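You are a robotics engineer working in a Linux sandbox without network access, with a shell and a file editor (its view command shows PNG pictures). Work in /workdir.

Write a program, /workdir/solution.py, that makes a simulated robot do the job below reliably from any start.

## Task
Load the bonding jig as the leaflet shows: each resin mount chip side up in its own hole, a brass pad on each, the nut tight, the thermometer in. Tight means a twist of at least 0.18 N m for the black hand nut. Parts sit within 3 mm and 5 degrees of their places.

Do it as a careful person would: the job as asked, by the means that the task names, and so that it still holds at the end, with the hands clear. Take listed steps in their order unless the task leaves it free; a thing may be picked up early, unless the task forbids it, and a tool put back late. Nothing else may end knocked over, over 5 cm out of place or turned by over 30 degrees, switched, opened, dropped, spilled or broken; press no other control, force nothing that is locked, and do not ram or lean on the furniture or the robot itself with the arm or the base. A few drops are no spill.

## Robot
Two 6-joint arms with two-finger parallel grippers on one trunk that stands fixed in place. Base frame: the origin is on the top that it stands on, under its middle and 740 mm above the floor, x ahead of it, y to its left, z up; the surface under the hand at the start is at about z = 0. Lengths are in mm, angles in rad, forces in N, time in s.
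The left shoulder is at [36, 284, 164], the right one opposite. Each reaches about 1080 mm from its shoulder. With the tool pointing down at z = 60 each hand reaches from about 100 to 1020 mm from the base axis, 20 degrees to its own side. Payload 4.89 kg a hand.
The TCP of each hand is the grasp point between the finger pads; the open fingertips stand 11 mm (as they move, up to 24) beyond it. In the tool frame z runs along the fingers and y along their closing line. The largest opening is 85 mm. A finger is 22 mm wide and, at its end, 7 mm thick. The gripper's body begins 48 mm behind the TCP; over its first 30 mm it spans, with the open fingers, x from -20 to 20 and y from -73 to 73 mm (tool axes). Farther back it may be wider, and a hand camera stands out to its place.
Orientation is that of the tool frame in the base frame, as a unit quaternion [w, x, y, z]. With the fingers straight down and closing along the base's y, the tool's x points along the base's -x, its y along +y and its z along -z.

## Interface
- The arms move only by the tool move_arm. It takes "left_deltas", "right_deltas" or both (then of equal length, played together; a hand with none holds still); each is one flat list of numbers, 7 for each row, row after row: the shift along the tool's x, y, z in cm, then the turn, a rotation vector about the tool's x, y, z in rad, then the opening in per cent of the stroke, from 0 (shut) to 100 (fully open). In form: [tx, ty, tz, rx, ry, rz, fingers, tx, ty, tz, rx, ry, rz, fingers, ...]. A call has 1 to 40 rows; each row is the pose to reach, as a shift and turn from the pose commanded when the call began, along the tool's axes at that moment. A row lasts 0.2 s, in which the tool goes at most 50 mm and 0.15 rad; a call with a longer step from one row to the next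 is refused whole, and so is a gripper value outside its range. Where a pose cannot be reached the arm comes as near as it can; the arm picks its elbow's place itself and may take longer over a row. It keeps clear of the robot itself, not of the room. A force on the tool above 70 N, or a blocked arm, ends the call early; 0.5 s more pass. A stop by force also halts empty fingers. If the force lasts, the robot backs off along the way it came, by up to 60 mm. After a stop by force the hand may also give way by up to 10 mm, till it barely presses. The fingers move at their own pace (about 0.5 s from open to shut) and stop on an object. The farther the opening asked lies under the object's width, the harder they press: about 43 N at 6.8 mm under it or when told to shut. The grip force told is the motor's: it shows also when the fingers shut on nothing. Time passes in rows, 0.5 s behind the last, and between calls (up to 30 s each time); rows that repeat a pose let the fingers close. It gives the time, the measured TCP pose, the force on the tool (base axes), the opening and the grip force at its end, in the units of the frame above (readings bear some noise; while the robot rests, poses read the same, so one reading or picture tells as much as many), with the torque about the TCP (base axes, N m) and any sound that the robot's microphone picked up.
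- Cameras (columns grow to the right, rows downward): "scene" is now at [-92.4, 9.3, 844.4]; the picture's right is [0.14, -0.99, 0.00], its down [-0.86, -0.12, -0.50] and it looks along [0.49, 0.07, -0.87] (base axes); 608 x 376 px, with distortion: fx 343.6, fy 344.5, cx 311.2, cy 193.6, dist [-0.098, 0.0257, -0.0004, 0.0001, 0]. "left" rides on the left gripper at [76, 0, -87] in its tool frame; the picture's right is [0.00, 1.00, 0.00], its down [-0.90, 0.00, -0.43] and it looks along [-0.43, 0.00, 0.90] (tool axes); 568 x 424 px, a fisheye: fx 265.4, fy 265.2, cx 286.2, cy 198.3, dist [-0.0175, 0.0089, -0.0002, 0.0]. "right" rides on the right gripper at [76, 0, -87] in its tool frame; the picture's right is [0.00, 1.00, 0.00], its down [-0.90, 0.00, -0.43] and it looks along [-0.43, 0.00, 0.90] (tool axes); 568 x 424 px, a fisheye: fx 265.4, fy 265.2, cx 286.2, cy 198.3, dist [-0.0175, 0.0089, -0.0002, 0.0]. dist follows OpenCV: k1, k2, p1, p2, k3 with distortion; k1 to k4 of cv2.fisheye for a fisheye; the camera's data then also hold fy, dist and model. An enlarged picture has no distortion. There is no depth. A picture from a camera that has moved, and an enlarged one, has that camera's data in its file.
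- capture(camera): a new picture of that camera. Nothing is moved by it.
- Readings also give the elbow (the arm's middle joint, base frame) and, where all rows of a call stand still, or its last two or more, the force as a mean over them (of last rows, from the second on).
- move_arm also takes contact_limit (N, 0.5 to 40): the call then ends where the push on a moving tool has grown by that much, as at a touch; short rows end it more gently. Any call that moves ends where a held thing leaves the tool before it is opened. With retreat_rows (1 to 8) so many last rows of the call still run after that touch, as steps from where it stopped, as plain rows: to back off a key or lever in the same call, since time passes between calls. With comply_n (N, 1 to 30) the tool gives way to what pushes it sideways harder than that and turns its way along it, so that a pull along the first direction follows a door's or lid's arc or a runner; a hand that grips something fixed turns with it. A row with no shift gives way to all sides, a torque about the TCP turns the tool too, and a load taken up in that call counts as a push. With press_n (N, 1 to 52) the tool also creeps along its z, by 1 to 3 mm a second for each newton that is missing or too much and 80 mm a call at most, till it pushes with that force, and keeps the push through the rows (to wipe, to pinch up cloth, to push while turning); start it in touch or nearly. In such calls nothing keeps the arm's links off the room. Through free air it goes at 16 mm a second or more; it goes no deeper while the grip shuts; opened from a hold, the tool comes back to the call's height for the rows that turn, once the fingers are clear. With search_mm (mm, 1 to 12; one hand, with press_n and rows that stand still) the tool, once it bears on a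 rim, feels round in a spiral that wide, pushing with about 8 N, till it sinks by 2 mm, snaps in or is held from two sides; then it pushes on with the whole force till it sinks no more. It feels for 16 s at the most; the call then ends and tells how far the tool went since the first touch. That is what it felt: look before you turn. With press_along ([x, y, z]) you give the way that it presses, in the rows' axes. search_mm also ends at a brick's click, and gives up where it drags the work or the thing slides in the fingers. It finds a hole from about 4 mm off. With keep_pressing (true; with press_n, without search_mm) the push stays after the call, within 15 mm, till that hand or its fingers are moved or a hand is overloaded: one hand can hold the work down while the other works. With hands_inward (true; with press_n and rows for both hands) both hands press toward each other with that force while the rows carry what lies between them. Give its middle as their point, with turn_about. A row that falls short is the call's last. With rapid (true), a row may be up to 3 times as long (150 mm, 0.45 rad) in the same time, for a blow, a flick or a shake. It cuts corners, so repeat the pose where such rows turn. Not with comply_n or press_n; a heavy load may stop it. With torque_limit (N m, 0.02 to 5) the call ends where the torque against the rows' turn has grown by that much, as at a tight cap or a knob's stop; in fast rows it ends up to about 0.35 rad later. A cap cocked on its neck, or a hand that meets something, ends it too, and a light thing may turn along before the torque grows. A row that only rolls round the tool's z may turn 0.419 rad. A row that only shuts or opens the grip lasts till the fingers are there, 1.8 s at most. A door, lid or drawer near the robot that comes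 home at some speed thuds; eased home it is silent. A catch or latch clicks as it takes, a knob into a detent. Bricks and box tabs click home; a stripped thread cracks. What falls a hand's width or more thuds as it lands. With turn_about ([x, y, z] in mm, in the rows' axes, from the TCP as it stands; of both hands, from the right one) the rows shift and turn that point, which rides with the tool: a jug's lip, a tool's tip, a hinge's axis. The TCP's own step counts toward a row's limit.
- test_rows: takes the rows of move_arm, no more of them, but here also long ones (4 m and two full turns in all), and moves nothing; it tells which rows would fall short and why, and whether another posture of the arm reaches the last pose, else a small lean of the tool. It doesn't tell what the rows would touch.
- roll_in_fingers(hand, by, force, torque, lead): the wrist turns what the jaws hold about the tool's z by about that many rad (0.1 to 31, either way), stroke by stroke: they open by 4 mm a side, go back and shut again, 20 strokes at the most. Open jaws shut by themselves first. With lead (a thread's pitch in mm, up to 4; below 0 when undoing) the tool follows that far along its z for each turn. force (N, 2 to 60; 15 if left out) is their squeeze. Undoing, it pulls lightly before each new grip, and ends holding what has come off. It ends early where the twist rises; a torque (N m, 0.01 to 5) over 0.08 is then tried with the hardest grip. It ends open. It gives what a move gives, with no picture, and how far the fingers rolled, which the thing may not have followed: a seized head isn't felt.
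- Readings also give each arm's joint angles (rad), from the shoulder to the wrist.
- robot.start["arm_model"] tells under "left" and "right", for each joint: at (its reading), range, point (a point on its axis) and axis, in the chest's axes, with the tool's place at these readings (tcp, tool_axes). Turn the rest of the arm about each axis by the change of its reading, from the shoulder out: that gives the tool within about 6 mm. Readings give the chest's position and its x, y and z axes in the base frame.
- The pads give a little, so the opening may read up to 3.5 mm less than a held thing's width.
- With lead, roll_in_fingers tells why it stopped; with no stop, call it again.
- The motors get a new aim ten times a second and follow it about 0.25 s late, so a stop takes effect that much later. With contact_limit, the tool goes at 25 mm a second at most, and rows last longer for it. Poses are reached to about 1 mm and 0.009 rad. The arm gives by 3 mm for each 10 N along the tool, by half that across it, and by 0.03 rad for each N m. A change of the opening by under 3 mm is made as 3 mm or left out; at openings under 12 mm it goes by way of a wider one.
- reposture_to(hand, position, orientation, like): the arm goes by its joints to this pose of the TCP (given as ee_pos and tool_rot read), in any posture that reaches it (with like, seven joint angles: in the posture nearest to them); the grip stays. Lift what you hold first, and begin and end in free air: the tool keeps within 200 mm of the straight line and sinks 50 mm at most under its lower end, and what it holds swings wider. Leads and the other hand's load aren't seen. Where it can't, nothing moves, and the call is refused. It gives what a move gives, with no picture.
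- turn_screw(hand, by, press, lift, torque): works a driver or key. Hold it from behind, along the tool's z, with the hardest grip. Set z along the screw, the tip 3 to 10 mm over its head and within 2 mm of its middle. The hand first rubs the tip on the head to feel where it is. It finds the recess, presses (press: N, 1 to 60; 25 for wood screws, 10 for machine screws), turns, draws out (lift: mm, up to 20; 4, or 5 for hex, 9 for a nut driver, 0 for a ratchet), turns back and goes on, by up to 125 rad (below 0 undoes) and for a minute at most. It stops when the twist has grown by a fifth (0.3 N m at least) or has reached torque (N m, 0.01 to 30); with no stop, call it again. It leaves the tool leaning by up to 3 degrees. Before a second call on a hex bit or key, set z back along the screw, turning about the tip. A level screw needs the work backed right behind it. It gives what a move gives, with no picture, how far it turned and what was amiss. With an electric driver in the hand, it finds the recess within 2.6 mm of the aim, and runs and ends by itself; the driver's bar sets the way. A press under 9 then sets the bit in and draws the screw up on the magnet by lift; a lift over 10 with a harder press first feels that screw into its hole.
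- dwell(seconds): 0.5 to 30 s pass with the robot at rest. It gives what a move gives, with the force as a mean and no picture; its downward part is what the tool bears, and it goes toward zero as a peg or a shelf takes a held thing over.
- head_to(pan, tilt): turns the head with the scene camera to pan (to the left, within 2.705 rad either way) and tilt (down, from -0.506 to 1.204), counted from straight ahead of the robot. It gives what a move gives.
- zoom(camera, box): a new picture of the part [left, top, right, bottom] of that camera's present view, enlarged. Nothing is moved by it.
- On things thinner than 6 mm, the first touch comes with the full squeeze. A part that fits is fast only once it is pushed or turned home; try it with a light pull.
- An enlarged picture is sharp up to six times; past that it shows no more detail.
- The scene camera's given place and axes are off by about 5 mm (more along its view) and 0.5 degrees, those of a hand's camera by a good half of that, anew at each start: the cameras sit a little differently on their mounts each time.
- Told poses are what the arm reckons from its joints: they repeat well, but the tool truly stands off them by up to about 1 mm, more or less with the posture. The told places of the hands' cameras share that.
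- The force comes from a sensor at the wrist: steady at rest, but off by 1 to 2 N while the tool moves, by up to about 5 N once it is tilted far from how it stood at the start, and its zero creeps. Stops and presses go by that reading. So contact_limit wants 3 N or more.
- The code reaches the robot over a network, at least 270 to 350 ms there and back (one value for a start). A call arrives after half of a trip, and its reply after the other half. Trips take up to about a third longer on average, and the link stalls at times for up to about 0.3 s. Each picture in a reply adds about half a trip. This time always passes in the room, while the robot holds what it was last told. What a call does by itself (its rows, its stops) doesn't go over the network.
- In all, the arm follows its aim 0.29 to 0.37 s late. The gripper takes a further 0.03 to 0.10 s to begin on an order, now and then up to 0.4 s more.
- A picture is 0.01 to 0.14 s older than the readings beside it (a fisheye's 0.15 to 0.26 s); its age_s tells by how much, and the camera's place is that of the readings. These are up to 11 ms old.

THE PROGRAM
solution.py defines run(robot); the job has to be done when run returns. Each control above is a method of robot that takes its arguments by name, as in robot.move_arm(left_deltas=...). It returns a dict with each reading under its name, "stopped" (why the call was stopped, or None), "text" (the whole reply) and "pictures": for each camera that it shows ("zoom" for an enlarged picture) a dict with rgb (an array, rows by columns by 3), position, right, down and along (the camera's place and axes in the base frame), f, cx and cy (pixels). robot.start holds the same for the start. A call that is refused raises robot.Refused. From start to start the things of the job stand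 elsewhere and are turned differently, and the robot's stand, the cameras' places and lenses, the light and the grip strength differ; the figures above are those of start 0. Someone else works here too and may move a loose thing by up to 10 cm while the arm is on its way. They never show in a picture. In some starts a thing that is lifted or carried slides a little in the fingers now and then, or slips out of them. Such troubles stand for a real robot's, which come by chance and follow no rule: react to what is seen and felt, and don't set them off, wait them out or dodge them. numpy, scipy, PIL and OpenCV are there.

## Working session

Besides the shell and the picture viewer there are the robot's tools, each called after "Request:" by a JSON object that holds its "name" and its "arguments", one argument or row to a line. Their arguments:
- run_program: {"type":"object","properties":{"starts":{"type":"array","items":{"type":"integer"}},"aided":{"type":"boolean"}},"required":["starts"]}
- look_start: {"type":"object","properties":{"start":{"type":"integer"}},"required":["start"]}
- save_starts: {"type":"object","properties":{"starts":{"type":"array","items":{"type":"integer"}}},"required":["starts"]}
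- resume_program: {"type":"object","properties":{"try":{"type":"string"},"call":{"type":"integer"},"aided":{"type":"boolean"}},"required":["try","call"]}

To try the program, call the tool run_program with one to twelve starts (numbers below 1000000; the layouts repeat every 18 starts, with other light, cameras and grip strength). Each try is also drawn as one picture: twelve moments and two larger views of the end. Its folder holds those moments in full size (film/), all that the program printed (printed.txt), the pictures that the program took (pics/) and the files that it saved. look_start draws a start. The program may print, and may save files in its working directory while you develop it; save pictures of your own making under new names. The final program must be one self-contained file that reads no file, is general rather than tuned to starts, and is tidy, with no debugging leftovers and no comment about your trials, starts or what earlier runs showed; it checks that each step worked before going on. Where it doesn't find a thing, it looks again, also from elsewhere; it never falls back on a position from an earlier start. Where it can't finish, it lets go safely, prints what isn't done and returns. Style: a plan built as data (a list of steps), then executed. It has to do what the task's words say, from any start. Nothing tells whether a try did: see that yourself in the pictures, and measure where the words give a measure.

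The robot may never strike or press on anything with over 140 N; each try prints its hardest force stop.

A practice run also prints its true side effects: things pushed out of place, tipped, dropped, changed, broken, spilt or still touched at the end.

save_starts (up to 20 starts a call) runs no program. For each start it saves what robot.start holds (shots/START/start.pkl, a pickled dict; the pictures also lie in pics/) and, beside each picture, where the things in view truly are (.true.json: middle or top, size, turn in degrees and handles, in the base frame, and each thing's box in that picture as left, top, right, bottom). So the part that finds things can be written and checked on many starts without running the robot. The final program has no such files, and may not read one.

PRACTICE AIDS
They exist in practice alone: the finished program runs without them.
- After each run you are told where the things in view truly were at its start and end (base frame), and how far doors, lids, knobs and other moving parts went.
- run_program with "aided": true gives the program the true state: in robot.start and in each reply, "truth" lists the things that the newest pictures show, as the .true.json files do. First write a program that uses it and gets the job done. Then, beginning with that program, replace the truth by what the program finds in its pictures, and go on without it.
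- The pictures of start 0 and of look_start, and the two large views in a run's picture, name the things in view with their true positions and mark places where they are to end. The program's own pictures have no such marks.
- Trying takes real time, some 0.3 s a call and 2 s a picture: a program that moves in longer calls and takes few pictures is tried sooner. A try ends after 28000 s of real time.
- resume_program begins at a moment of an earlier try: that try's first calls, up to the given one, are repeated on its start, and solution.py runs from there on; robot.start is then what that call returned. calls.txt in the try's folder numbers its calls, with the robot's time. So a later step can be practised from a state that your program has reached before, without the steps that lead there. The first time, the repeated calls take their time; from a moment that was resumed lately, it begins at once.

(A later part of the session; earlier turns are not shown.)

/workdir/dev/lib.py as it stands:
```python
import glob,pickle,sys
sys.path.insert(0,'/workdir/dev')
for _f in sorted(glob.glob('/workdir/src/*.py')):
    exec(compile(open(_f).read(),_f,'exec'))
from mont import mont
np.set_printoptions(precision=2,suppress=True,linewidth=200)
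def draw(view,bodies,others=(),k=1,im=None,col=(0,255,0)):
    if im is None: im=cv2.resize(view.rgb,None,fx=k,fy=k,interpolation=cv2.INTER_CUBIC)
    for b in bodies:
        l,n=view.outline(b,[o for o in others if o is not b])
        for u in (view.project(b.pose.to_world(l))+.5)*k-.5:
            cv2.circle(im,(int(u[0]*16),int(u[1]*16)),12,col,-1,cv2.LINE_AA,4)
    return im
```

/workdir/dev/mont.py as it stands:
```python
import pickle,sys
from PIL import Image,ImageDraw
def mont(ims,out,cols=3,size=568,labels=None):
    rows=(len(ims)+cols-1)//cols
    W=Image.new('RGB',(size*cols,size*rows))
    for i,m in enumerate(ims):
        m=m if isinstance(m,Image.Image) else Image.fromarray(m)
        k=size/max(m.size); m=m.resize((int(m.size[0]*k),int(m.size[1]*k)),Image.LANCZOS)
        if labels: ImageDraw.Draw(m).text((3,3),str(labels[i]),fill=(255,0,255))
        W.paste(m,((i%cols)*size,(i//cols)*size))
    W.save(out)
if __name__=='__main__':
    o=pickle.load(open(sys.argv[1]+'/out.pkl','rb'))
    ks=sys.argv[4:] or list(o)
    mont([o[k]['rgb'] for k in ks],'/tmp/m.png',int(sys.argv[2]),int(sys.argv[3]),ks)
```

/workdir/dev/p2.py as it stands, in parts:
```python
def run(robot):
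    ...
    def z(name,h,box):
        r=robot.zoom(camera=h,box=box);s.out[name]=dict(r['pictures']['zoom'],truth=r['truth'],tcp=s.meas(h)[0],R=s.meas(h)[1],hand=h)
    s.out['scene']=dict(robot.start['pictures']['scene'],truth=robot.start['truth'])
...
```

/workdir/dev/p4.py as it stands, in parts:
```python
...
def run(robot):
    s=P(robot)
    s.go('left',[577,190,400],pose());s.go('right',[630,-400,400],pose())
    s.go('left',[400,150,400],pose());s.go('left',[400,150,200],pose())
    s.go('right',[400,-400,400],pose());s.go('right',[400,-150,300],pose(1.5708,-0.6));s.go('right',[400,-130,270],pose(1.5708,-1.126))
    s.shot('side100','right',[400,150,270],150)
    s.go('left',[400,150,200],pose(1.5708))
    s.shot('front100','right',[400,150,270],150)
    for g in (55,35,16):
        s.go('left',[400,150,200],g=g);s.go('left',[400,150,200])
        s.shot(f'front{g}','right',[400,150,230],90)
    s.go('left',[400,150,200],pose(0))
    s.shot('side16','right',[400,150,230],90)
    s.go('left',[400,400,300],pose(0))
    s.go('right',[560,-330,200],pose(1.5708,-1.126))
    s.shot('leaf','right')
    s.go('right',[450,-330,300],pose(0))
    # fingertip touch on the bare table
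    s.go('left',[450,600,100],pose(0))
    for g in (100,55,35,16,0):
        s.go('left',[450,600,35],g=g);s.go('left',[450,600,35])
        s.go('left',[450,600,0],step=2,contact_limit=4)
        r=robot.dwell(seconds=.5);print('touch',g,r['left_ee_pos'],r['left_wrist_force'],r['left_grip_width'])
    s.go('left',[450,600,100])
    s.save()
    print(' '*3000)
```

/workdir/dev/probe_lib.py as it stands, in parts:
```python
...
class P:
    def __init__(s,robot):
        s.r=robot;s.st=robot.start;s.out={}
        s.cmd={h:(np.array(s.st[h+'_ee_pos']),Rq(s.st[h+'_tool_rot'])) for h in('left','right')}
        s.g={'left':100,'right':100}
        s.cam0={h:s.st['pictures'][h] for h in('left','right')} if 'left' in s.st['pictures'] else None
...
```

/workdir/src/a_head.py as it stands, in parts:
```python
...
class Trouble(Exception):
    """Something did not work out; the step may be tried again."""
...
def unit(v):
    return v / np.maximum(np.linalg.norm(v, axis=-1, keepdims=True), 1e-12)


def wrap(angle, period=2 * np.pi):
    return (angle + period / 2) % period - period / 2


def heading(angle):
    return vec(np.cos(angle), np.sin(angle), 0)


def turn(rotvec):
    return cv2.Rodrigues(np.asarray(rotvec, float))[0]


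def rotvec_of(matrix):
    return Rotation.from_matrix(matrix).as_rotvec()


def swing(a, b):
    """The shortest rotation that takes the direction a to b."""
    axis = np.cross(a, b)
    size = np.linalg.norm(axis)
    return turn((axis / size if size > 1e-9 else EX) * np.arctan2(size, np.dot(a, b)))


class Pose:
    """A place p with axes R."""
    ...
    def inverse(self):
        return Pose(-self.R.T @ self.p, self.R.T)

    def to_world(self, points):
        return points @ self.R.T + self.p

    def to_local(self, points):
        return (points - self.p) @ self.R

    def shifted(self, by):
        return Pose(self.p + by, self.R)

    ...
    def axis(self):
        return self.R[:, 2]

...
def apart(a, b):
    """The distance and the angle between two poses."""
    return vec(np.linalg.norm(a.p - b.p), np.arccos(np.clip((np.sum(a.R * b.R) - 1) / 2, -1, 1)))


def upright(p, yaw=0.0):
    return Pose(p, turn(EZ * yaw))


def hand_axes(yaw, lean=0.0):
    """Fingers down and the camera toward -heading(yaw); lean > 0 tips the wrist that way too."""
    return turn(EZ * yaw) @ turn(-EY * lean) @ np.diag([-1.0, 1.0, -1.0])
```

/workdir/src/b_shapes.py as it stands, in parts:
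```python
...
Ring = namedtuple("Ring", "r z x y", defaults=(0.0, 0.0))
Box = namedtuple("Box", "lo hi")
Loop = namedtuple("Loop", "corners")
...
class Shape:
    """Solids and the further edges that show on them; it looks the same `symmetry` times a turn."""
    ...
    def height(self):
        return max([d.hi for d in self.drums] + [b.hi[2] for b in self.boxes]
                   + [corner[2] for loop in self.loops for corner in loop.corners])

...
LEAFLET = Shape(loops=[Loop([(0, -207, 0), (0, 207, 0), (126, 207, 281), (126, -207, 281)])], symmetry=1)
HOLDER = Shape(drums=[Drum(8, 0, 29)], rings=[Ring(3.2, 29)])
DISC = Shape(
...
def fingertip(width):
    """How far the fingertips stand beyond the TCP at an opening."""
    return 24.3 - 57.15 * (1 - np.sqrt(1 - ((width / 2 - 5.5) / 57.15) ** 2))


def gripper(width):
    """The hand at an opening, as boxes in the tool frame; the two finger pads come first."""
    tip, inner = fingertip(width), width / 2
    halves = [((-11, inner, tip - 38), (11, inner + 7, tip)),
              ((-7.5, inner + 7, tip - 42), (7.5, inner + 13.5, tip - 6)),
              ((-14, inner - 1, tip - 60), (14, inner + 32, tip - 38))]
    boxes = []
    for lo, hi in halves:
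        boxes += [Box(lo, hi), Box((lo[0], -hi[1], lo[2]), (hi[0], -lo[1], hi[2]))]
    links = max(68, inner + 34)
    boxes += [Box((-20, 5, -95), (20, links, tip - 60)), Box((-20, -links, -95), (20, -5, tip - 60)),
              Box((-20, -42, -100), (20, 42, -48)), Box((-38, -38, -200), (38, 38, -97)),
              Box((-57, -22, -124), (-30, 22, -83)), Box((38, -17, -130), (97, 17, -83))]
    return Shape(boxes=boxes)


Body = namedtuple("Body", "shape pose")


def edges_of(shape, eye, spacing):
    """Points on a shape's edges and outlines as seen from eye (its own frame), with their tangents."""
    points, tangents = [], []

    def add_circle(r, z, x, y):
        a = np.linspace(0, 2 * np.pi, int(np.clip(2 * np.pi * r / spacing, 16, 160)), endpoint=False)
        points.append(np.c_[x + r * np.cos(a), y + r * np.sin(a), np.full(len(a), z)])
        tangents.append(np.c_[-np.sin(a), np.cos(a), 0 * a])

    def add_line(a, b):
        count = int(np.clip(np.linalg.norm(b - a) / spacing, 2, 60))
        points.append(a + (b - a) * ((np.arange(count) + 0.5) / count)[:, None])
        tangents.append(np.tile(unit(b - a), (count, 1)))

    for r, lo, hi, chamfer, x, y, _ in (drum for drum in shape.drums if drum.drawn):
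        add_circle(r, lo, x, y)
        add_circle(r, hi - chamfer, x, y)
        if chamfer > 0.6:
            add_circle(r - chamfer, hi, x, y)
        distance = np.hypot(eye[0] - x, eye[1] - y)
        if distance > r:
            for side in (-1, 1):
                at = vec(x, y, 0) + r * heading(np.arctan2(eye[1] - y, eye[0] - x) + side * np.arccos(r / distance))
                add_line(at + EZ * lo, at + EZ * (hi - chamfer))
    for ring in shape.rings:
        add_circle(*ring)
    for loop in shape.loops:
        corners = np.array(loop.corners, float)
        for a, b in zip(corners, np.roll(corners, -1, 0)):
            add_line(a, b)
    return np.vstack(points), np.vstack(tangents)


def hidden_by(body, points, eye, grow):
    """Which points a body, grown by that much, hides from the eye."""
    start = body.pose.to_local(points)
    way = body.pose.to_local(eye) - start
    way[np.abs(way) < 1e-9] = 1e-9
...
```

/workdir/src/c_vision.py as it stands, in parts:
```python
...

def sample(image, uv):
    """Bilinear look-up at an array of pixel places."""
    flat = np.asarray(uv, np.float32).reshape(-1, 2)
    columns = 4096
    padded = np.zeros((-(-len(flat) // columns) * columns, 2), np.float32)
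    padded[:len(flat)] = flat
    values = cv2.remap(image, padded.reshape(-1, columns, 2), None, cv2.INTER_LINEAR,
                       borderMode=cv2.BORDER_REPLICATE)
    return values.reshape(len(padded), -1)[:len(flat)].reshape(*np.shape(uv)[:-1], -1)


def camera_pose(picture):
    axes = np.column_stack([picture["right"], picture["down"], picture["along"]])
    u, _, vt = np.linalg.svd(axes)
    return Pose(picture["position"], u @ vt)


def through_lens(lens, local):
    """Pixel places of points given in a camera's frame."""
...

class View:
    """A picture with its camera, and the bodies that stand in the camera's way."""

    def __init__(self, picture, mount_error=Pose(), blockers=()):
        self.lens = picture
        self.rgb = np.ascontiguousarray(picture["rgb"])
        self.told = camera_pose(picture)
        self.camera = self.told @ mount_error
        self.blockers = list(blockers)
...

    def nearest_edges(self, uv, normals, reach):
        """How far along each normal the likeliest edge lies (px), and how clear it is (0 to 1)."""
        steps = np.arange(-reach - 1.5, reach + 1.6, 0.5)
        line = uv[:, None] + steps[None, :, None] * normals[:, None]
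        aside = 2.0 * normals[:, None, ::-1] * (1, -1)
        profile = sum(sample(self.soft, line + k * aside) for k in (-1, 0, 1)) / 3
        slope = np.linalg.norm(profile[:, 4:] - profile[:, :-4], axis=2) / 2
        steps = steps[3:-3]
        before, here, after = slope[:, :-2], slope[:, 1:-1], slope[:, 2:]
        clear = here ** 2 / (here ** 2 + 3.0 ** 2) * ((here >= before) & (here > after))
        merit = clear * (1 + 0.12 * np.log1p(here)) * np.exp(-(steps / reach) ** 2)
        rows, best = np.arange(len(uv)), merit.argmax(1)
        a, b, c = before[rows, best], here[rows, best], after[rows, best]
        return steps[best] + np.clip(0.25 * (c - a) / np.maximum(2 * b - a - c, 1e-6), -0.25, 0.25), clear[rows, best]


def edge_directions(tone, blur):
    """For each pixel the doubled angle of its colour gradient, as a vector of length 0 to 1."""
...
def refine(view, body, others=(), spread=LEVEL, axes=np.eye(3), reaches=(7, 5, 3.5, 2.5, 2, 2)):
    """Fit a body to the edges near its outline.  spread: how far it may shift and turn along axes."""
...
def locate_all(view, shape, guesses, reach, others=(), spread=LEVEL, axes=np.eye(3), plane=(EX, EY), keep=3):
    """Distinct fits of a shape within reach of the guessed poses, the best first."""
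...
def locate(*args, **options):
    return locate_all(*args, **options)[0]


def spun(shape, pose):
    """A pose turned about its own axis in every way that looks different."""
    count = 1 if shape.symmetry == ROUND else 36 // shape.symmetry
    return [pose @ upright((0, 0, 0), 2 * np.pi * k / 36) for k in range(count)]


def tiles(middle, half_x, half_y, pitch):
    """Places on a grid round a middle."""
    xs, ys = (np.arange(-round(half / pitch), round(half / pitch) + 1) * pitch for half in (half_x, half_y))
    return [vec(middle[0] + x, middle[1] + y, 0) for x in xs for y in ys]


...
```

```bash
cd /workdir; cat > dev/t_survey1.py <<'E'
exec(open('/workdir/dev/lib.py').read())
import json,collections
out=pickle.load(open('/tmp/cands.pkl','rb'))
def truth(s):
    o=pickle.load(open(f'runs/006_start{s}/out.pkl','rb'));T=[]
    for k in o: T+=o[k].get('truth') or []
    return T
TT={s:truth(s) for s in {o[0] for o in out}}
def hsv(c): return cv2.cvtColor(np.float32(c).reshape(-1,1,3),cv2.COLOR_RGB2HSV)[:,0]
st=collections.defaultdict(list)
for s,k,name,p,yaw,q,n,ci,co in out:
    near=[t for t in TT[s] if np.hypot(*(p-t['centre'])[:2])<9]
    lab=near[0]['name'] if near else '?'
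    h=hsv(np.median(ci,0))[0];rel=np.median(ci,0).mean()/np.median(co,0).mean()
    st[name,lab].append((q,h[0],h[1],h[2],rel,s,k,p))
for (name,lab),v in sorted(st.items()):
    A=np.array([x[:5] for x in v]);own=name[:4] in lab
    if own: print(f'{name:7}{lab:22} n{len(v):3} q {A[:,0].min():.2f}-{A[:,0].max():.2f} hue {wrap(A[:,1]-120,360).min()+120:.0f}-{wrap(A[:,1]-120,360).max()+120:.0f} sat {A[:,2].min():.2f}-{A[:,2].max():.2f} val {A[:,3].min():.2f}-{A[:,3].max():.2f} rel {A[:,4].min():.2f}-{A[:,4].max():.2f}')
    elif lab!='?' and A[:,0].max()>.55: print(f'   x {name:7}{lab:22} q {A[:,0].max():.2f}')
for name in('nut','washer','thermo','holder','mount','pad','sleeve','disc','plate'):
    print(name,' | '.join(f"{x[5]}{x[6]} {x[7][0]:.0f},{x[7][1]:.0f},{x[7][2]:.0f} q{x[0]:.2f} s{x[2]:.2f} r{x[4]:.2f}" for x in sorted(st[name,'?'],key=lambda x:-x[0])[:(22 if name in('nut','washer','thermo') else 4)]))
E
python dev/t_survey1.py
```

```text
disc   white locating disc    n 20 q 0.65-0.93 hue 38-217 sat 0.02-0.17 val 0.50-0.89 rel 0.88-1.23
   x holder brass pressure pad     q 0.59
   x holder orange resin mount     q 0.59
mount  black resin mount      n 12 q 0.60-0.86 hue -30-240 sat 0.03-0.22 val 0.15-0.29 rel 0.25-0.35
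mount  blue resin mount       n 12 q 0.69-0.83 hue 220-222 sat 0.52-0.74 val 0.66-0.99 rel 0.68-0.93
mount  green resin mount      n 11 q 0.75-0.86 hue 130-140 sat 0.48-0.72 val 0.49-0.82 rel 0.57-0.76
mount  orange resin mount     n 12 q 0.50-0.89 hue 17-31 sat 0.75-0.84 val 0.53-1.00 rel 0.76-0.92
mount  red resin mount        n 13 q 0.35-0.75 hue 0-4 sat 0.60-0.88 val 0.52-1.00 rel 0.58-0.81
mount  yellow resin mount     n 11 q 0.77-0.81 hue 46-60 sat 0.62-0.71 val 0.75-1.00 rel 0.97-1.14
nut    black hand nut         n  1 q 0.69-0.69 hue 105-105 sat 0.02-0.02 val 0.33-0.33 rel 0.53-0.53
   x nut    black resin mount      q 0.57
   x nut    brass pressure pad     q 0.81
   x nut    pressure plate         q 0.60
   x nut    white locating disc    q 0.64
pad    brass pressure pad     n 78 q 0.31-0.92 hue 39-78 sat 0.11-0.82 val 0.29-1.00 rel 0.47-1.56
plate  pressure plate         n 12 q 0.71-0.85 hue 36-217 sat 0.05-0.20 val 0.38-0.97 rel 0.73-1.17
   x sleeve brass pressure pad     q 0.59
sleeve red buffer sleeve      n 13 q 0.34-0.96 hue 5-11 sat 0.42-0.73 val 0.47-0.99 rel 0.55-0.74
   x sleeve white locating disc    q 0.74
   x thermo red buffer sleeve      q 0.59
   x thermo white locating disc    q 0.68
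   x washer blue resin mount       q 0.61
   x washer brass pressure pad     q 0.59
   x washer green resin mount      q 0.70
   x washer orange resin mount     q 0.56
   x washer pressure plate         q 0.66
   x washer red buffer sleeve      q 0.61
washer thick washer           n  2 q 0.68-0.72 hue 193-204 sat 0.07-0.19 val 0.47-0.58 rel 0.69-0.70
   x washer white locating disc    q 0.78
nut 1R 324,-384,9 q0.87 s0.12 r0.45 | 8R 391,-243,9 q0.87 s0.17 r0.39 | 4R 309,-174,6 q0.86 s0.20 r0.30 | 11R 426,-133,7 q0.83 s0.11 r0.31 | 9R 446,-173,8 q0.83 s0.23 r0.34 | 3R 385,-245,8 q0.83 s0.14 r0.35 | 5R 334,-276,5 q0.82 s0.07 r0.36 | 7R 390,-399,8 q0.82 s0.08 r0.41 | 13R 378,-287,7 q0.82 s0.04 r0.40 | 16R 384,-198,6 q0.81 s0.06 r0.33 | 12R 384,-347,9 q0.80 s0.12 r0.35 | 13R 314,-313,8 q0.56 s0.17 r0.97 | 11R 511,-193,7 q0.47 s0.11 r0.76 | 1L 340,233,9 q0.46 s0.07 r0.66 | 14L 288,514,8 q0.45 s0.12 r0.25 | 12L 376,233,9 q0.45 s0.09 r0.75 | 4R 88,-357,8 q0.44 s0.16 r0.86 | 5L 358,255,7 q0.44 s0.05 r0.66 | 14L 399,461,8 q0.43 s0.09 r0.88 | 14L 436,429,8 q0.42 s0.07 r0.76 | 5R 191,-166,7 q0.42 s0.73 r0.96 | 14L 523,255,8 q0.41 s0.26 r0.76
washer 3R 285,-291,7 q0.89 s0.00 r1.45 | 1L 359,286,7 q0.83 s0.04 r1.07 | 5L 364,307,7 q0.82 s0.05 r1.05 | 1R 394,-381,8 q0.81 s0.06 r0.69 | 13R 453,-345,8 q0.79 s0.09 r0.73 | 11R 514,-196,8 q0.77 s0.15 r0.66 | 16R 443,-235,8 q0.76 s0.08 r0.69 | 8R 446,-236,9 q0.76 s0.23 r0.68 | 9R 496,-237,8 q0.74 s0.23 r0.73 | 5R 337,-341,7 q0.72 s0.04 r1.07 | 12R 452,-314,9 q0.64 s0.18 r0.63 | 13R 430,-179,9 q0.64 s0.06 r1.04 | 13R 315,-163,8 q0.61 s0.75 r0.68 | 7R 469,-396,8 q0.60 s0.16 r0.68 | 16R 216,-251,8 q0.59 s0.55 r1.50 | 5R 257,-165,8 q0.56 s0.77 r0.68 | 12L 425,235,8 q0.56 s0.12 r0.52 | 1R 255,-196,8 q0.56 s0.81 r0.69 | 14R 423,-62,9 q0.55 s0.10 r1.15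 | 12L 383,324,7 q0.55 s0.11 r0.55 | 14R 315,-57,8 q0.54 s0.76 r0.60 | 4L 356,457,8 q0.54 s0.03 r0.55
thermo 3R 285,-283,4 q0.74 s0.00 r1.43 | 13L 360,282,5 q0.69 s0.08 r0.63 | 12L 349,280,5 q0.68 s0.09 r0.54 | 14L 386,451,5 q0.68 s0.09 r0.51 | 12L 368,238,6 q0.68 s0.12 r0.54 | 1L 331,237,6 q0.68 s0.08 r0.51 | 9L 447,357,5 q0.67 s0.21 r0.52 | 7L 358,276,5 q0.67 s0.13 r0.54 | 9L 448,447,5 q0.67 s0.21 r0.48 | 5L 348,259,5 q0.67 s0.08 r0.57 | 4L 347,450,5 q0.67 s0.02 r0.52 | 12L 413,233,5 q0.67 s0.12 r0.51 | 5L 349,352,5 q0.67 s0.06 r0.55 | 8L 398,359,5 q0.67 s0.12 r0.52 | 13L 360,326,5 q0.67 s0.08 r0.59 | 16L 397,358,5 q0.66 s0.12 r0.49 | 1L 313,314,5 q0.66 s0.09 r0.51 | 3L 418,335,5 q0.66 s0.19 r0.52 | 14L 425,430,5 q0.65 s0.09 r0.54 | 9L 409,380,6 q0.65 s0.20 r0.51 | 8L 398,448,5 q0.65 s0.12 r0.50 | 11L 411,477,6 q0.65 s0.05 r0.57
holder 5L 356,179,7 q0.92 s0.10 r0.29 | 9L 454,279,7 q0.91 s0.24 r0.26 | 12L 403,130,7 q0.88 s0.15 r0.29 | 8L 405,280,7 q0.86 s0.16 r0.27
mount 14L 350,430,8 q0.78 s0.04 r0.54 | 7L 360,231,8 q0.77 s0.10 r0.56 | 14L 430,431,8 q0.77 s0.09 r0.66 | 13L 363,328,8 q0.77 s0.08 r0.60
pad 4R 309,-175,8 q0.48 s0.20 r0.29 | 3L 414,228,8 q0.46 s0.18 r0.91 | 11R 426,-134,9 q0.44 s0.11 r0.31 | 13R 378,-287,9 q0.44 s0.03 r0.40
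sleeve 5R 333,-338,8 q0.80 s0.04 r1.07 | 3R 285,-287,9 q0.65 s0.00 r1.46 | 13R 448,-342,8 q0.59 s0.09 r0.73 | 9R 492,-234,8 q0.59 s0.23 r0.73
disc 11R 618,102,11 q0.42 s0.07 r0.68 | 9R 633,23,7 q0.41 s0.10 r0.61 | 13R 431,-179,7 q0.39 s0.06 r1.01 | 4R 529,-16,6 q0.39 s0.05 r1.11
plate 12L 564,-33,6 q0.39 s0.08 r0.90 | 4R 524,-36,6 q0.37 s0.04 r1.12 | 14L 394,455,3 q0.34 s0.07 r0.98 | 3L 579,169,8 q0.33 s0.05 r0.77
```

```bash
cd /workdir; python - <<'E'
s=open('src/c_vision.py').read()
a=s.index('class View:');b=s.index('    def nearest_edges')
new='''class Eye:
    """A camera at a pose, and the bodies that stand in its way."""

    def __init__(self, lens, camera, blockers=()):
        self.lens, self.camera, self.blockers = lens, camera, list(blockers)
        self.size = vec(*lens["rgb"].shape[1::-1])

    def project(self, points):
        return through_lens(self.lens, self.camera.to_local(points))

    def shows(self, points, margin=3):
        uv = self.project(points)
        inside = ((uv > margin) & (uv < self.size - 1 - margin)).all(-1)
        return inside & (self.camera.to_local(points)[..., 2] > 20)

    def pixel_size(self, point):
        return max(self.camera.to_local(point)[2], 20) / self.lens["f"]

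    def at_height(self, point, z):
        """The point on the same line of sight at another height."""
        way = point - self.camera.p
        return self.camera.p + way * (z - self.camera.p[2]) / way[2]

    def box_round(self, point, radius):
        """A square part of the picture that holds a ball."""
        half = self.lens["f"] * np.arcsin(min(radius / np.linalg.norm(point - self.camera.p), 0.6))
        middle = np.clip(self.project(point), half, self.size - half)
        return [int(v) for v in (*(middle - half), *(middle + half))]

    def outline(self, body, others=(), spacing=None):
        """The body's edge points that can be seen, in its own frame, with their normals in the picture."""
        eye = self.camera.p
        spacing = spacing or 6 * self.pixel_size(body.pose.p)
        local, tangents = edges_of(body.shape, body.pose.to_local(eye), spacing)
        points = body.pose.to_world(local)
        along = self.project(points + tangents @ body.pose.R.T * 0.1) - self.project(points)
        seen = self.shows(points) & ~hidden_by(body, points, eye, -0.08)
        seen &= np.linalg.norm(along, axis=1) * self.pixel_size(body.pose.p) > 0.025
        for other in self.blockers:
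            seen &= ~hidden_by(other, points, eye, -0.5)
        for other in others:
            seen &= ~hidden_by(other, points, eye, -0.1)
        return local[seen], unit(along[seen]) @ np.array([[0.0, -1.0], [1.0, 0.0]])


class View(Eye):
    """A picture, seen through the camera that took it."""

    def __init__(self, picture, mount_error=Pose(), blockers=()):
        self.told = camera_pose(picture)
        super().__init__(picture, self.told @ mount_error, blockers)
        self.rgb = np.ascontiguousarray(picture["rgb"])
        self.tone = (255 * ((self.rgb.astype(np.float32) + 6) / 261) ** 0.7).astype(np.float32)
        self.soft = cv2.GaussianBlur(self.tone, (0, 0), 1.0)
        self._directions = {}

    def directions(self, blur):
        if blur not in self._directions:
            self._directions[blur] = edge_directions(self.tone, blur)
        return self._directions[blur]

    def likeness(self, body, others=()):
        """How well (0 to 1) a body's colour in the picture goes with each colour's name."""
        uv = self.project(body.pose.to_world(self.outline(body, others)[0]))
        middle = (uv.min(0) + uv.max(0)) / 2
        inside, around = (sample(self.rgb, middle + (cv2.convexHull(np.float32(uv))[:, 0] - middle) * scales)
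                          .reshape(-1, 3) / np.float32(255) for scales in np.reshape(COLOUR_RINGS, (2, 3, 1, 1)))
        hues, saturations, _ = cv2.cvtColor(inside[None], cv2.COLOR_RGB2HSV)[0].T
        hue, saturation, _ = cv2.cvtColor(np.median(inside, 0)[None, None], cv2.COLOR_RGB2HSV)[0, 0]
        lightness = np.median(inside) / max(np.median(around), 0.05)
        vivid = np.interp(saturation, (0.25, 0.42), (0, 1))
        scores = {name: vivid * np.exp(-0.5 * (wrap(hue - own, 360) / leeway) ** 2)
                  for name, (own, leeway) in HUES.items()}
        scores["brass"] = min(1.0, 3 * np.mean((saturations > 0.3) & (np.abs(hues - 47) < 22)))
        scores["black"] = (1 - vivid) * max(np.interp(lightness, (0.5, 0.75), (1, 0)),
                                            np.interp(np.median(inside), (0.25, 0.35), (1, 0)))
        scores["pale"] = (1 - vivid) * np.interp(lightness, (0.35, 0.55), (0, 1))
        return scores

'''
s=s[:a]+new+s[b:]
s=s.replace('''def sample(image, uv):''','''HUES = {"red": (2, 11), "orange": (23, 11), "yellow": (52, 13), "green": (135, 25), "blue": (221, 20)}
COLOUR_RINGS = (0.55, 0.7, 0.85, 1.3, 1.6, 1.9)


def sample(image, uv):''')
open('src/c_vision.py','w').write(s)

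s=open('src/b_shapes.py').read()
s=s.replace('''HOLDER = ''','''LEAFLET_ROOM = Shape(boxes=[Box((126 * k / 14 - 8, -219, 0), (230, 219, 290 * (k + 1) / 14)) for k in range(14)])
HOLDER = ''')
s=s.replace('''def gripper(width):''','''@lru_cache(maxsize=None)
def gripper(width):''')
s=s.replace('''as boxes in the tool frame; the two finger pads come first."""''','''as boxes in the tool frame; the first four are the fingers."""''')
s=s.replace('''Box((38, -17, -130), (97, 17, -83))]''','''Box((38, -17, -130), (97, 17, -83)),
              Box((-60, -60, -300), (60, 60, -185))]''')
s=s.replace('''Body = namedtuple("Body", "shape pose")
''','''Body = namedtuple("Body", "shape pose")


def joined(bodies):
    """Upright bodies as one shape."""
    whole = Shape(symmetry=1)
    for shape, pose in bodies:
        for drum in shape.drums:
            x, y, z = pose.to_world(vec(drum.x, drum.y, 0))
            whole.drums.append(drum._replace(x=x, y=y, lo=drum.lo + z, hi=drum.hi + z))
        for ring in shape.rings:
            x, y, z = pose.to_world(vec(ring.x, ring.y, ring.z))
            whole.rings.append(Ring(ring.r, z, x, y))
        whole.boxes += [Box(lo + pose.p, hi + pose.p) for lo, hi in shape.boxes]
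        whole.loops += [Loop(pose.to_world(np.array(loop.corners))) for loop in shape.loops]
    return whole


def box_points(box, spacing):
    ticks = [np.linspace(lo, hi, int(np.ceil((hi - lo) / spacing)) + 1) for lo, hi in zip(*box)]
    return np.stack(np.meshgrid(*ticks), -1).reshape(-1, 3)


def drum_points(drum, spacing):
    """Points on both faces of a drum."""
    return np.array([(drum.x + r * np.cos(a), drum.y + r * np.sin(a), z) for z in (drum.lo, drum.hi)
                     for r in np.arange(drum.r, 0, -spacing)
                     for a in np.linspace(0, 2 * np.pi, max(24, int(6 * r / spacing)), endpoint=False)])


@lru_cache(maxsize=None)
def part_points(shape):
    return np.vstack([drum_points(drum, 7) for drum in shape.drums])


@lru_cache(maxsize=None)
def hand_points(width):
    """Points all through the fingers, and through the rest of the hand."""
    boxes = gripper(width).boxes
    return np.vstack([box_points(b, 3.7) for b in boxes[:4]]), np.vstack([box_points(b, 14) for b in boxes[4:]])
''')
open('src/b_shapes.py','w').write(s)
E
cat > src/d_arm.py <<'E'


# ---------------------------------------------------------------------------------------------
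# Free room

class Relief:
    """How high things stand on the table, on a millimetre grid."""
    CORNER = vec(0, -750)

    def __init__(self, bodies):
        self.heights = np.zeros((1550, 850), np.float32)
        self._grown = {}
        solids = [pose.to_world(points) for shape, pose in bodies for points in
                  [drum_points(drum, drum.r) for drum in shape.drums] + [box_points(box, 1e3) for box in shape.boxes]]
        for points in sorted(solids, key=lambda points: points[:, 2].max()):
            hull = cv2.convexHull(np.round((points[:, :2] - self.CORNER) * 16).astype(np.int32))
            cv2.fillConvexPoly(self.heights, hull, float(points[:, 2].max()), shift=4)

    def under(self, points, margin=0):
        """The greatest height within margin of each point."""
        if margin not in self._grown:
            disc = cv2.getStructuringElement(cv2.MORPH_ELLIPSE, (2 * margin + 1,) * 2)
            self._grown[margin] = cv2.dilate(self.heights, disc)
        cells = np.clip(points[..., :2] - self.CORNER + 0.5, 0, np.subtract(self.heights.shape[::-1], 1)).astype(int)
        return self._grown[margin][cells[..., 1], cells[..., 0]]

    def lift(self, points, margin):
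        """How far the points would have to rise to be clear of everything."""
        return float((self.under(points, margin) - points[:, 2]).max())


# ---------------------------------------------------------------------------------------------
# The arms

UPPER_ARM, FOREARM, SIDE_OFFSET, WRIST_LINK, TOOL_LENGTH = 425.0, 392.0, 134.0, 100.0, 242.0
FULL_OPENING = 85
# Points on the hand (tool frame), and how far each has to stay from the axes of the arm's own links.
HAND_SPOTS = np.array([(0, 0, 0), (0, 0, -70), (0, 0, -130), (80, 0, -100), (0, 0, -242), (0, 50, -60), (0, -50, -60)])
HAND_ROOM = vec(115, 140, 162, 120, 178, 124, 124)


def distance_to_segment(points, a, b):
    share = np.clip((points - a) @ (b - a) / ((b - a) @ (b - a)), 0, 1)
    return np.linalg.norm(points - a - share[:, None] * (b - a), axis=1)


def straight(start, end):
    """A leg of a path: a function from 0..1 to poses."""
    rotation = rotvec_of(end.R @ start.R.T)
    return lambda t: Pose(start.p + t * (end.p - start.p), turn(t * rotation) @ start.R)


def paced(leg, step):
    """A leg as one pose for each row, with a gentle start and end."""
    marks = [leg(t) for t in np.linspace(0, 1, 9)]
    rows = 8 * max(max(apart(a, b) / (step, 0.125)) for a, b in zip(marks, marks[1:]))
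    count = int(np.ceil(1.3 * rows + 0.01))
    return [leg(t - 0.6 * t * (1 - t) * (1 - 2 * t)) for t in np.arange(1, count + 1) / count]


class Arm:
    """One arm with its hand and camera.  `load` is what the fingers hold, in the tool frame."""

    def __init__(self, robot, name):
        self.robot, self.name = robot, name
        self.side = 1 if name == "left" else -1
        self.foot = vec(*robot.start["arm_model"][name]["point"][0]) + robot.start["chest position"]
        self.read(robot.start)
        self.lens = robot.start["pictures"][name]
        self.mount = self.pose.inverse() @ camera_pose(self.lens)
        self.mount_error = Pose()
        self.opening = FULL_OPENING
        self.load = None

    def read(self, reply):
        w, x, y, z = reply[self.name + "_tool_rot"]
        self.pose = Pose(reply[self.name + "_ee_pos"], Rotation.from_quat([x, y, z, w]).as_matrix())
        self.width = reply[self.name + "_grip_width"]
        self.force = vec(*reply[self.name + "_wrist_force"])
        return reply

    def posture(self, pose):
        """The last joint's angle at a pose, and the slack (mm) left to the arm's limits."""
        wrist = pose.p - TOOL_LENGTH * pose.axis - self.foot
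        distance = np.hypot(*wrist[:2])
        ahead = heading(np.arctan2(wrist[1], wrist[0]) + self.side * np.arcsin(SIDE_OFFSET / max(distance, 135)))
        right = vec(ahead[1], -ahead[0], 0)
        link = unit(np.cross(right, pose.axis))
        out, up = (wrist - WRIST_LINK * link) @ ahead, (wrist - WRIST_LINK * link)[2]
        bend = np.arccos(np.clip((out ** 2 + up ** 2 - UPPER_ARM ** 2 - FOREARM ** 2) / (2 * UPPER_ARM * FOREARM), -1, 1))
        pitch = np.arctan2(out, up) - np.arctan2(FOREARM * np.sin(bend), UPPER_ARM + FOREARM * np.cos(bend))
        roll = np.arctan2(-link @ pose.R[:, 1], -link @ pose.R[:, 0])
        shoulder = self.side * SIDE_OFFSET * right
        elbow = shoulder + UPPER_ARM * (np.sin(pitch) * ahead + np.cos(pitch) * EZ)
        spots = pose.to_world(HAND_SPOTS) - self.foot
        room = min((distance_to_segment(spots, a, b) - HAND_ROOM).min()
                   for a, b in ((-self.foot[2] * EZ, 0 * EZ), (0 * EZ, 1.12 * shoulder), (shoulder, elbow)))
        return roll, min(room, distance - 210, 400 * (2.78 - bend), 200 * (bend - 0.4), 200 * (2.98 - abs(roll)))

    def arc(self, start, end, bulge=0.0, floor=-np.inf):
        """A leg as the joints would take it: round the arm's foot, and never past the wrist's stop."""
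        def polar(pose):
            wrist = pose.p - TOOL_LENGTH * pose.axis - self.foot
            bearing = np.arctan2(wrist[1], wrist[0])
            local = turn(-EZ * bearing) @ pose.R
            tip = rotvec_of(swing(-EZ, local[:, 2]))
            roll = self.posture(pose)[0]
            yaw = roll + wrap(Pose(R=turn(-tip) @ local @ hand_axes(0)).yaw - roll)
            return vec(bearing, np.hypot(*wrist[:2]), max(pose.p[2], floor), yaw, *tip)

        def leg(t):
            bearing, distance, z, yaw, *tip = first + t * (last - first)
            axes = turn(EZ * bearing) @ turn(tip) @ hand_axes(yaw)
            place = self.foot + (distance + 4 * t * (1 - t) * bulge) * heading(bearing) + TOOL_LENGTH * axes[:, 2]
            return Pose((*place[:2], z), axes)

        first, last = polar(start), polar(end)
        return leg

    def points(self, load=None):
        """Points of the hand and of a load, in the tool frame."""
        fingers, rest = hand_points(FULL_OPENING)
        clouds = [fingers[::5], hand_points(30)[0][::5], rest]
        return np.vstack(clouds + ([load.pose.to_world(part_points(load.shape))] if load else []))

    def route(self, start, end, relief, load=None):
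        """The legs up, across and down from start to end, over whatever stands between them."""
        points = self.points(load)
        for bulge in (0, 60, 130):
            marks = paced(self.arc(start, end, bulge), 25)
            floor = max(pose.p[2] + relief.lift(pose.to_world(points), 12) + 12 for pose in [start] + marks)
            across = self.arc(start, end, bulge, floor)
            least = min(0, self.posture(start)[1], self.posture(end)[1]) - 5
            if all(self.posture(pose)[1] > least for pose in paced(across, 40)):
                return [straight(start, across(0)), across, straight(across(1), end)]
        raise Trouble(f"no way for the {self.name} arm")

    def rows(self, poses):
        steps = [self.pose.inverse() @ pose for pose in poses]
        return {self.name + "_deltas": [float(v) for step in steps
                                        for v in (*step.p / 10, *rotvec_of(step.R), self.opening / 0.85)]}

    def reaches(self, poses):
        return f"{self.name} hand would fall short" not in self.robot.test_rows(**self.rows(poses))

    def play(self, poses, **options):
        """Run through the poses, one a row; tells why it stopped early, if it did."""
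        while poses:
            count = next((k for k, pose in enumerate(poses[:40]) if apart(self.pose, pose)[1] > 2.9), 40)
            if count < len(poses):
                count = min(count, len(poses) - 1)
            start, chunk, poses = self.pose, poses[:count], poses[count:]
            reply = self.read(self.robot.move_arm(**self.rows(chunk), **options))
            if reply["stopped"]:
                return reply["stopped"]
            if poses and max(apart(self.pose, chunk[-1]) / (8, 0.02)) > 1:
                return "the arm fell short"
        return None

    def follow(self, legs, step=38):
        """Go along a path through free air."""
        poses = [pose for leg in legs if max(apart(leg(0), leg(1)) / (0.1, 1e-3)) > 1 for pose in paced(leg, step)]
        stopped = self.play(poses + [legs[-1](1)] * 2)
        self.mind_load()
        if stopped or max(apart(self.pose, legs[-1](1)) / (5, 0.03)) > 1:
            raise Trouble(f"the {self.name} arm did not arrive ({stopped})")

    def go(self, end, step=38):
        self.follow([straight(self.pose, end)], step)

    def travel(self, end, relief):
        self.follow(self.route(self.pose, end, relief, self.load), 30 if self.load else 38)

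    def feel(self, end, limit=7.0, step=2.0):
        """Creep to a pose, or as far as the first touch; tells whether it touched."""
        leg, count = straight(self.pose, end), int(apart(self.pose, end)[0] / step) + 1
        stopped = self.play([leg(k / count) for k in range(1, count + 1)] + [end], contact_limit=limit)
        self.mind_load()
        return stopped is not None

    def set_opening(self, opening):
        self.opening = opening
        self.play([self.pose] * 2)

    def mind_load(self):
        if self.load and self.width < 8:
            self.load = None
            raise Trouble("the part slipped out of the fingers")

    def in_the_way(self, pose):
        held = [Body(self.load.shape, pose @ self.load.pose)] if self.load else []
        return [Body(gripper(round(self.width)), pose)] + held

    def eye(self, pose):
        return Eye(self.lens, pose @ self.mount @ self.mount_error, self.in_the_way(pose))

    def look(self, point, radius):
        """An enlarged picture of what lies within radius of a point."""
        reply = self.robot.zoom(camera=self.name, box=self.eye(self.pose).box_round(point, radius))
        return View(reply["pictures"]["zoom"], self.mount_error, self.in_the_way(self.pose))
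E
```

```text
(no output)
```

```bash
cd /workdir; python - <<'E'
s=open('src/d_arm.py').read()
s=s.replace('''            if count < len(poses):
                count = min(count, len(poses) - 1)
            start, chunk, poses = self.pose, poses[:count], poses[count:]
''','''            chunk, poses = poses[:count], poses[count:]
''')
open('src/d_arm.py','w').write(s)
E
cat > src/e_scene.py <<'E'


# ---------------------------------------------------------------------------------------------
# What is known about the table

@dataclass(eq=False)
class Kind:
    """A sort of part and how it is held.

    width: across the grip.  depths: how low on it the fingertips may go, the best first.
    play: how far above its seat it may be let go.  leans: the hand's leans that suit it.
    """
    shape: Shape
    colours: tuple
    width: float = 0.0
    depths: tuple = ()
    play: float = 0.0
    leans: tuple = (0, 0.2, -0.2, 0.4, -0.4, 0.55, -0.55, 0.7, -0.7, 0.8, -0.8)


DISCS = Kind(DISC, ("pale",), 25.8, (10.8,))
PLATES = Kind(PLATE, ("pale",), 30, (9.6,))
MOUNTS = Kind(MOUNT, ("blue", "orange", "green", "yellow", "black", "red"), 30, (8, 12), play=2.5)
PADS = Kind(PAD, ("brass",), 14, (14.4,))
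SLEEVES = Kind(SLEEVE, ("red",), 24, (4.5, 8))
WASHERS = Kind(WASHER, ("pale",), 27.8, (0.9, 3.4), leans=(0, 0.2, -0.2))
NUTS = Kind(NUT, ("black",), 37, (5.5,), leans=(0,))
THERMOMETERS = Kind(THERMOMETER, ("pale",), 27, (25, 27.5, 30))
HOLDERS = Kind(HOLDER, ("black",))
KINDS = (DISCS, PLATES, MOUNTS, PADS, SLEEVES, WASHERS, NUTS, THERMOMETERS, HOLDERS)


@dataclass(eq=False)
class Sighting:
    """A loose part as last seen."""
    kind: Kind
    pose: Pose
    quality: float
    likeness: dict

    @property
    def body(self):
        return Body(self.kind.shape, self.pose)

    @property
    def middle(self):
        return middle_of(self.body)

    def merit(self, colours):
        return self.quality * max(self.likeness[colour] for colour in colours)


def middle_of(body):
    return body.pose.to_world(EZ * body.shape.height / 2)


def level_distance(a, b):
    return float(np.hypot(*(a - b)[:2]))


def fallen_poses(shape, place):
    """How a part may lie at a place other than upright."""
    ways = [(turn(EX * np.pi), shape.height / 2)]
    ways += [(turn(EZ * yaw) @ turn(EY * np.pi / 2), shape.radius) for yaw in np.radians(range(0, 360, 20))]
    return [Pose(place + EZ * z - axes[:, 2] * shape.height / 2, axes) for axes, z in ways]


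class Scene:
    """Where the jig, its seated parts, the trays, the leaflet and the loose parts are."""

    def __init__(self):
        self.jig = self.leaflet = None
        self.seated, self.trays, self.loose, self.mistaken = {}, [], [], []

    def assembly(self, *more):
        return Body(joined([Body(BASE, Pose()), *self.seated.values(), *more]), self.jig)

    def fixtures(self):
        return [self.assembly(), Body(LEAFLET_ROOM, self.leaflet)] + [Body(TRAY, pose) for pose in self.trays]

    def relief(self, without=None):
        return Relief(self.fixtures() + [seen.body for seen in self.loose if seen is not without])

    def neighbours(self, point, without=None):
        return [seen.body for seen in self.loose
                if seen is not without and level_distance(seen.middle, point) < 110 + seen.kind.shape.radius]

    def sighting(self, kind, colour):
        fitting = [seen for seen in self.loose if seen.kind is kind and seen.likeness[colour] > 0.35]
        return max(fitting, key=lambda seen: seen.merit([colour]), default=None)

    def find_jig_and_leaflet(self, view):
        """A first, rough look from the head; tells whether both were seen."""
        places = [place for place in tiles((420, 0), 280, 420, 70) if view.shows(place, 20)]
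        fits = locate_all(view, BASE, [upright(p, yaw) for p in places for yaw in np.radians(range(-45, 45, 10))], 50)
        fits = [fit for fit in fits if fit.quality > 0.4 and view.likeness(Body(BASE, fit.pose))["black"] > 0.5]
        if not fits:
            return False
        self.jig = fits[0].pose
        guesses = [upright(p, yaw) for p in tiles(self.jig.p + 200 * EX, 70, 210, 70) for yaw in np.arange(-5, 6) * 0.07]
        leaflet = locate(view, LEAFLET, guesses, 50)
        self.leaflet = leaflet.pose
        note("scene", fits[0].pose.p, fits[0].quality, leaflet.pose.p, leaflet.pose.yaw, leaflet.quality)  # dbg
        return leaflet.quality > 0.3

    def survey(self, view, middle, fallen=None):
        """Note the tray and the parts round a point; parts of the kind `fallen` also where they lie over."""
        guesses = [upright(p, yaw) for p in tiles(middle, 90, 90, 90) for yaw in np.arange(-6, 7) * 0.05]
        tray = locate(view, TRAY, guesses, 65)
        if tray.quality > 0.45 and tray.count > 100:
            self.trays = [pose for pose in self.trays if level_distance(pose.p, tray.pose.p) > 200] + [tray.pose]
        ground, jig = Relief(self.fixtures()), self.assembly()

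        def seen_here(point):
            hidden = any(hidden_by(body, point[None], view.camera.p, 0)[0] for body in view.blockers)
            return view.shows(point, 15) and np.abs(point - middle)[:2].max() < 235 and not hidden

        def places(pitch):
            spots = [p + EZ * ground.under(p) for p in tiles(middle, 220, 220, pitch)]
            return [p for p in spots if p[2] < 75 and view.shows(p)]

        def admit(kind, fits):
            found = [Sighting(kind, fit.pose, fit.quality, view.likeness(Body(kind.shape, fit.pose)))
                     for fit in fits if fit.quality > 0.42]
            return [seen for seen in found if seen.merit(kind.colours) > 0.3 and seen_here(seen.middle)]

        def keep(candidates):
            for seen in sorted(candidates, key=lambda s: -s.merit(s.kind.colours) - (s.kind.shape.radius > 40)):
                if self.is_new(seen) and not hidden_by(jig, seen.middle[None], view.camera.p, -2)[0]:
                    self.loose.append(seen)

        self.loose = [seen for seen in self.loose if not seen_here(seen.middle)]
        candidates = []
        for kind in KINDS:
            shape, pitch = kind.shape, max(36, 1.2 * kind.shape.radius)
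            fits = locate_all(view, shape, [upright(p) for p in places(pitch)], 0.72 * pitch, spread=STANDING,
                              keep=2 if shape.radius > 40 else 18)
            if shape.symmetry != ROUND:
                fits = [locate(view, shape, spun(shape, fit.pose), 4, spread=STANDING) for fit in fits]
            candidates += admit(kind, [fit for fit in fits if fit.quality > 0.5])
        keep(candidates)
        if fallen:
            free = [p for p in places(56) if self.is_new(Sighting(HOLDERS, upright(p), 0, {}))]
            guesses = [pose for p in free for pose in fallen_poses(fallen.shape, p)]
            keep(admit(fallen, locate_all(view, fallen.shape, guesses, 40, spread=LYING, keep=20)))
        show("survey", view, [seen.body for seen in self.loose] + [Body(TRAY, t) for t in self.trays])  # dbg

    def is_new(self, seen):
        """Whether a sighting is something other than what is known already."""
        radius = seen.kind.shape.radius
        if any(level_distance(seen.middle, other.middle) < 0.7 * radius + 0.8 * other.kind.shape.radius
               for other in self.loose):
            return False
        taken = [self.jig.to_world(middle_of(body)) for body in self.seated.values()]
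        taken += [other.middle for other in self.mistaken if other.kind is seen.kind]
        return all(level_distance(seen.middle, point) > 12 for point in taken)

    def examine(self, view, seen, colour):
        """Measure a part closely; tells whether it is still there."""
        shape, others = seen.kind.shape, self.neighbours(seen.middle, seen) + [self.assembly()]
        fit = locate(view, shape, spun(shape, seen.pose), 16, others, (30, 30, 5, 0.1, 0.1, 0.3))
        fit = refine(view, Body(shape, fit.pose), others, FREE)
        note("examine", fit.pose.p, np.degrees(fit.pose.tilt), fit.quality)  # dbg
        floor = Relief(self.fixtures()).under(fit.pose.p)
        if fit.pose.tilt < 0.12 and abs(fit.pose.p[2] - floor) < 4:
            level = refine(view, Body(shape, upright(view.at_height(fit.pose.p, floor), fit.pose.yaw)), others)
            fit = level if level.quality > fit.quality - 0.12 else fit
        note("   ->", fit.pose.p, np.degrees(fit.pose.tilt), fit.quality)  # dbg
        show("examine", view, [Body(shape, fit.pose)], others)  # dbg
        if fit.quality < 0.4:
            return False
        seen.pose, seen.likeness = fit.pose, view.likeness(Body(shape, fit.pose), others)
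        if seen.pose.tilt > 0.5:
            seen.pose = Pose(fit.pose.p, turn(EZ * np.arctan2(*fit.pose.axis[1::-1])) @ turn(EY * fit.pose.tilt))
        return seen.likeness[colour] > 0.2

    def free_spot(self, radius, near):
        """A clear place on a tray's floor, as close to a point as may be."""
        relief = self.relief()
        spots = [pose.to_world(p + EZ * TRAY_FLOOR) for pose in self.trays for p in tiles((0, 0), 130, 120, 10)]
        for margin in (24, 14, 3):
            ring = np.array([r * heading(a) for r in np.arange(radius + margin, 0, -3.5) for a in np.arange(0, 6.3, 0.15)])
            clear = [spot for spot in spots if relief.under(spot + ring, 2).max() <= TRAY_FLOOR]
            if clear:
                return min(clear, key=lambda spot: level_distance(spot, near))
        raise Trouble("no free place on the trays")
E
cat > src/f_grasp.py <<'E'


# ---------------------------------------------------------------------------------------------
# Choosing how to hold a part

Transfer = namedtuple("Transfer", "cost arm grasp pick place")
FINGER_GAP = 3.5
HOVER = 65.0
YAWS = 2 * np.pi * np.arange(ROUND) / ROUND


def grasp_pose(kind, depth, yaw, lean):
    """The tool's pose in a part's frame, with the fingers' lowest corner at that depth."""
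    axes = hand_axes(yaw, lean)
    aside = np.clip(15 * np.sin(lean), -6, 6)
    height = depth + (11 - abs(aside)) * abs(np.sin(lean))
    return Pose(EZ * height - axes @ vec(aside, 0, fingertip(kind.width)), axes)


def open_width(kind):
    return round(kind.width + 2 * FINGER_GAP)


def hand_lift(relief, kind, pose, margin=1):
    """How far the hand, open or shut on a part, would have to rise to be clear."""
    (open_fingers, rest), shut_fingers = hand_points(open_width(kind)), hand_points(round(kind.width))[0]
    return max(relief.lift(pose.to_world(np.vstack([open_fingers, shut_fingers])), margin) + 0.3,
               relief.lift(pose.to_world(rest), margin + 5) + 5)


def pose_cost(arm, relief, kind, pose, rise):
    """How awkward a pose of the hand is, there and `rise` above; infinite if it can't be taken."""
    roll, slack = arm.posture(pose)
    if slack < 0 or hand_lift(relief, kind, pose) > 0:
        return np.inf
    slack = min(slack, arm.posture(pose.shifted(EZ * rise))[1])
    if slack < 0:
        return np.inf
    tight = sum(hand_lift(relief, kind, pose, margin) > 0 for margin in (2, 4))
    lean = np.pi - pose.tilt
    stretch = level_distance(pose.p, arm.foot) / 850
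    return 2.5 * lean ** 2 + 0.4 * tight + 0.6 * max(0, 1 - slack / 40) + 2 * stretch ** 4 + 0.03 * roll ** 2


def transfers(arm, relief, seen, target, symmetry):
    """The ways for an arm to take a part from where it lies to a target pose."""
    kind, found = seen.kind, []
    above_target = target.shifted(EZ * kind.play)
    rise = max(POST_TOP + 15 - target.p[2], HOVER)
    for rank, depth in enumerate(kind.depths):
        for lean in kind.leans:
            grasps = [grasp_pose(kind, depth, yaw, lean) for yaw in YAWS + (kind is NUTS) * np.pi / 12]
            grasps = grasps[::2] if kind is NUTS else grasps
            picks = [(pose_cost(arm, relief, kind, seen.pose @ grasp, HOVER), k) for k, grasp in enumerate(grasps)]
            if min(picks)[0] == np.inf:
                continue
            places = [pose_cost(arm, relief, kind, above_target @ grasp, rise) for grasp in grasps]
            stride = max(1, len(grasps) // symmetry)
            for pick_cost, k in picks:
                for m in range(k % stride, len(grasps), stride):
                    if pick_cost + places[m] < np.inf:
                        pick, place = seen.pose @ grasps[k], target @ grasps[m]
                        turning = apart(arm.pose, pick)[1] + apart(pick, place)[1]
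                        found.append(Transfer(pick_cost + places[m] + rank + 0.06 * turning, arm, grasps[k], pick, place))
            if found and min(found, key=lambda t: t.cost).cost < 2 * 2.5 * (abs(lean) - seen.pose.tilt) ** 2:
                break
    return found
E
```

```text
(no output)
```

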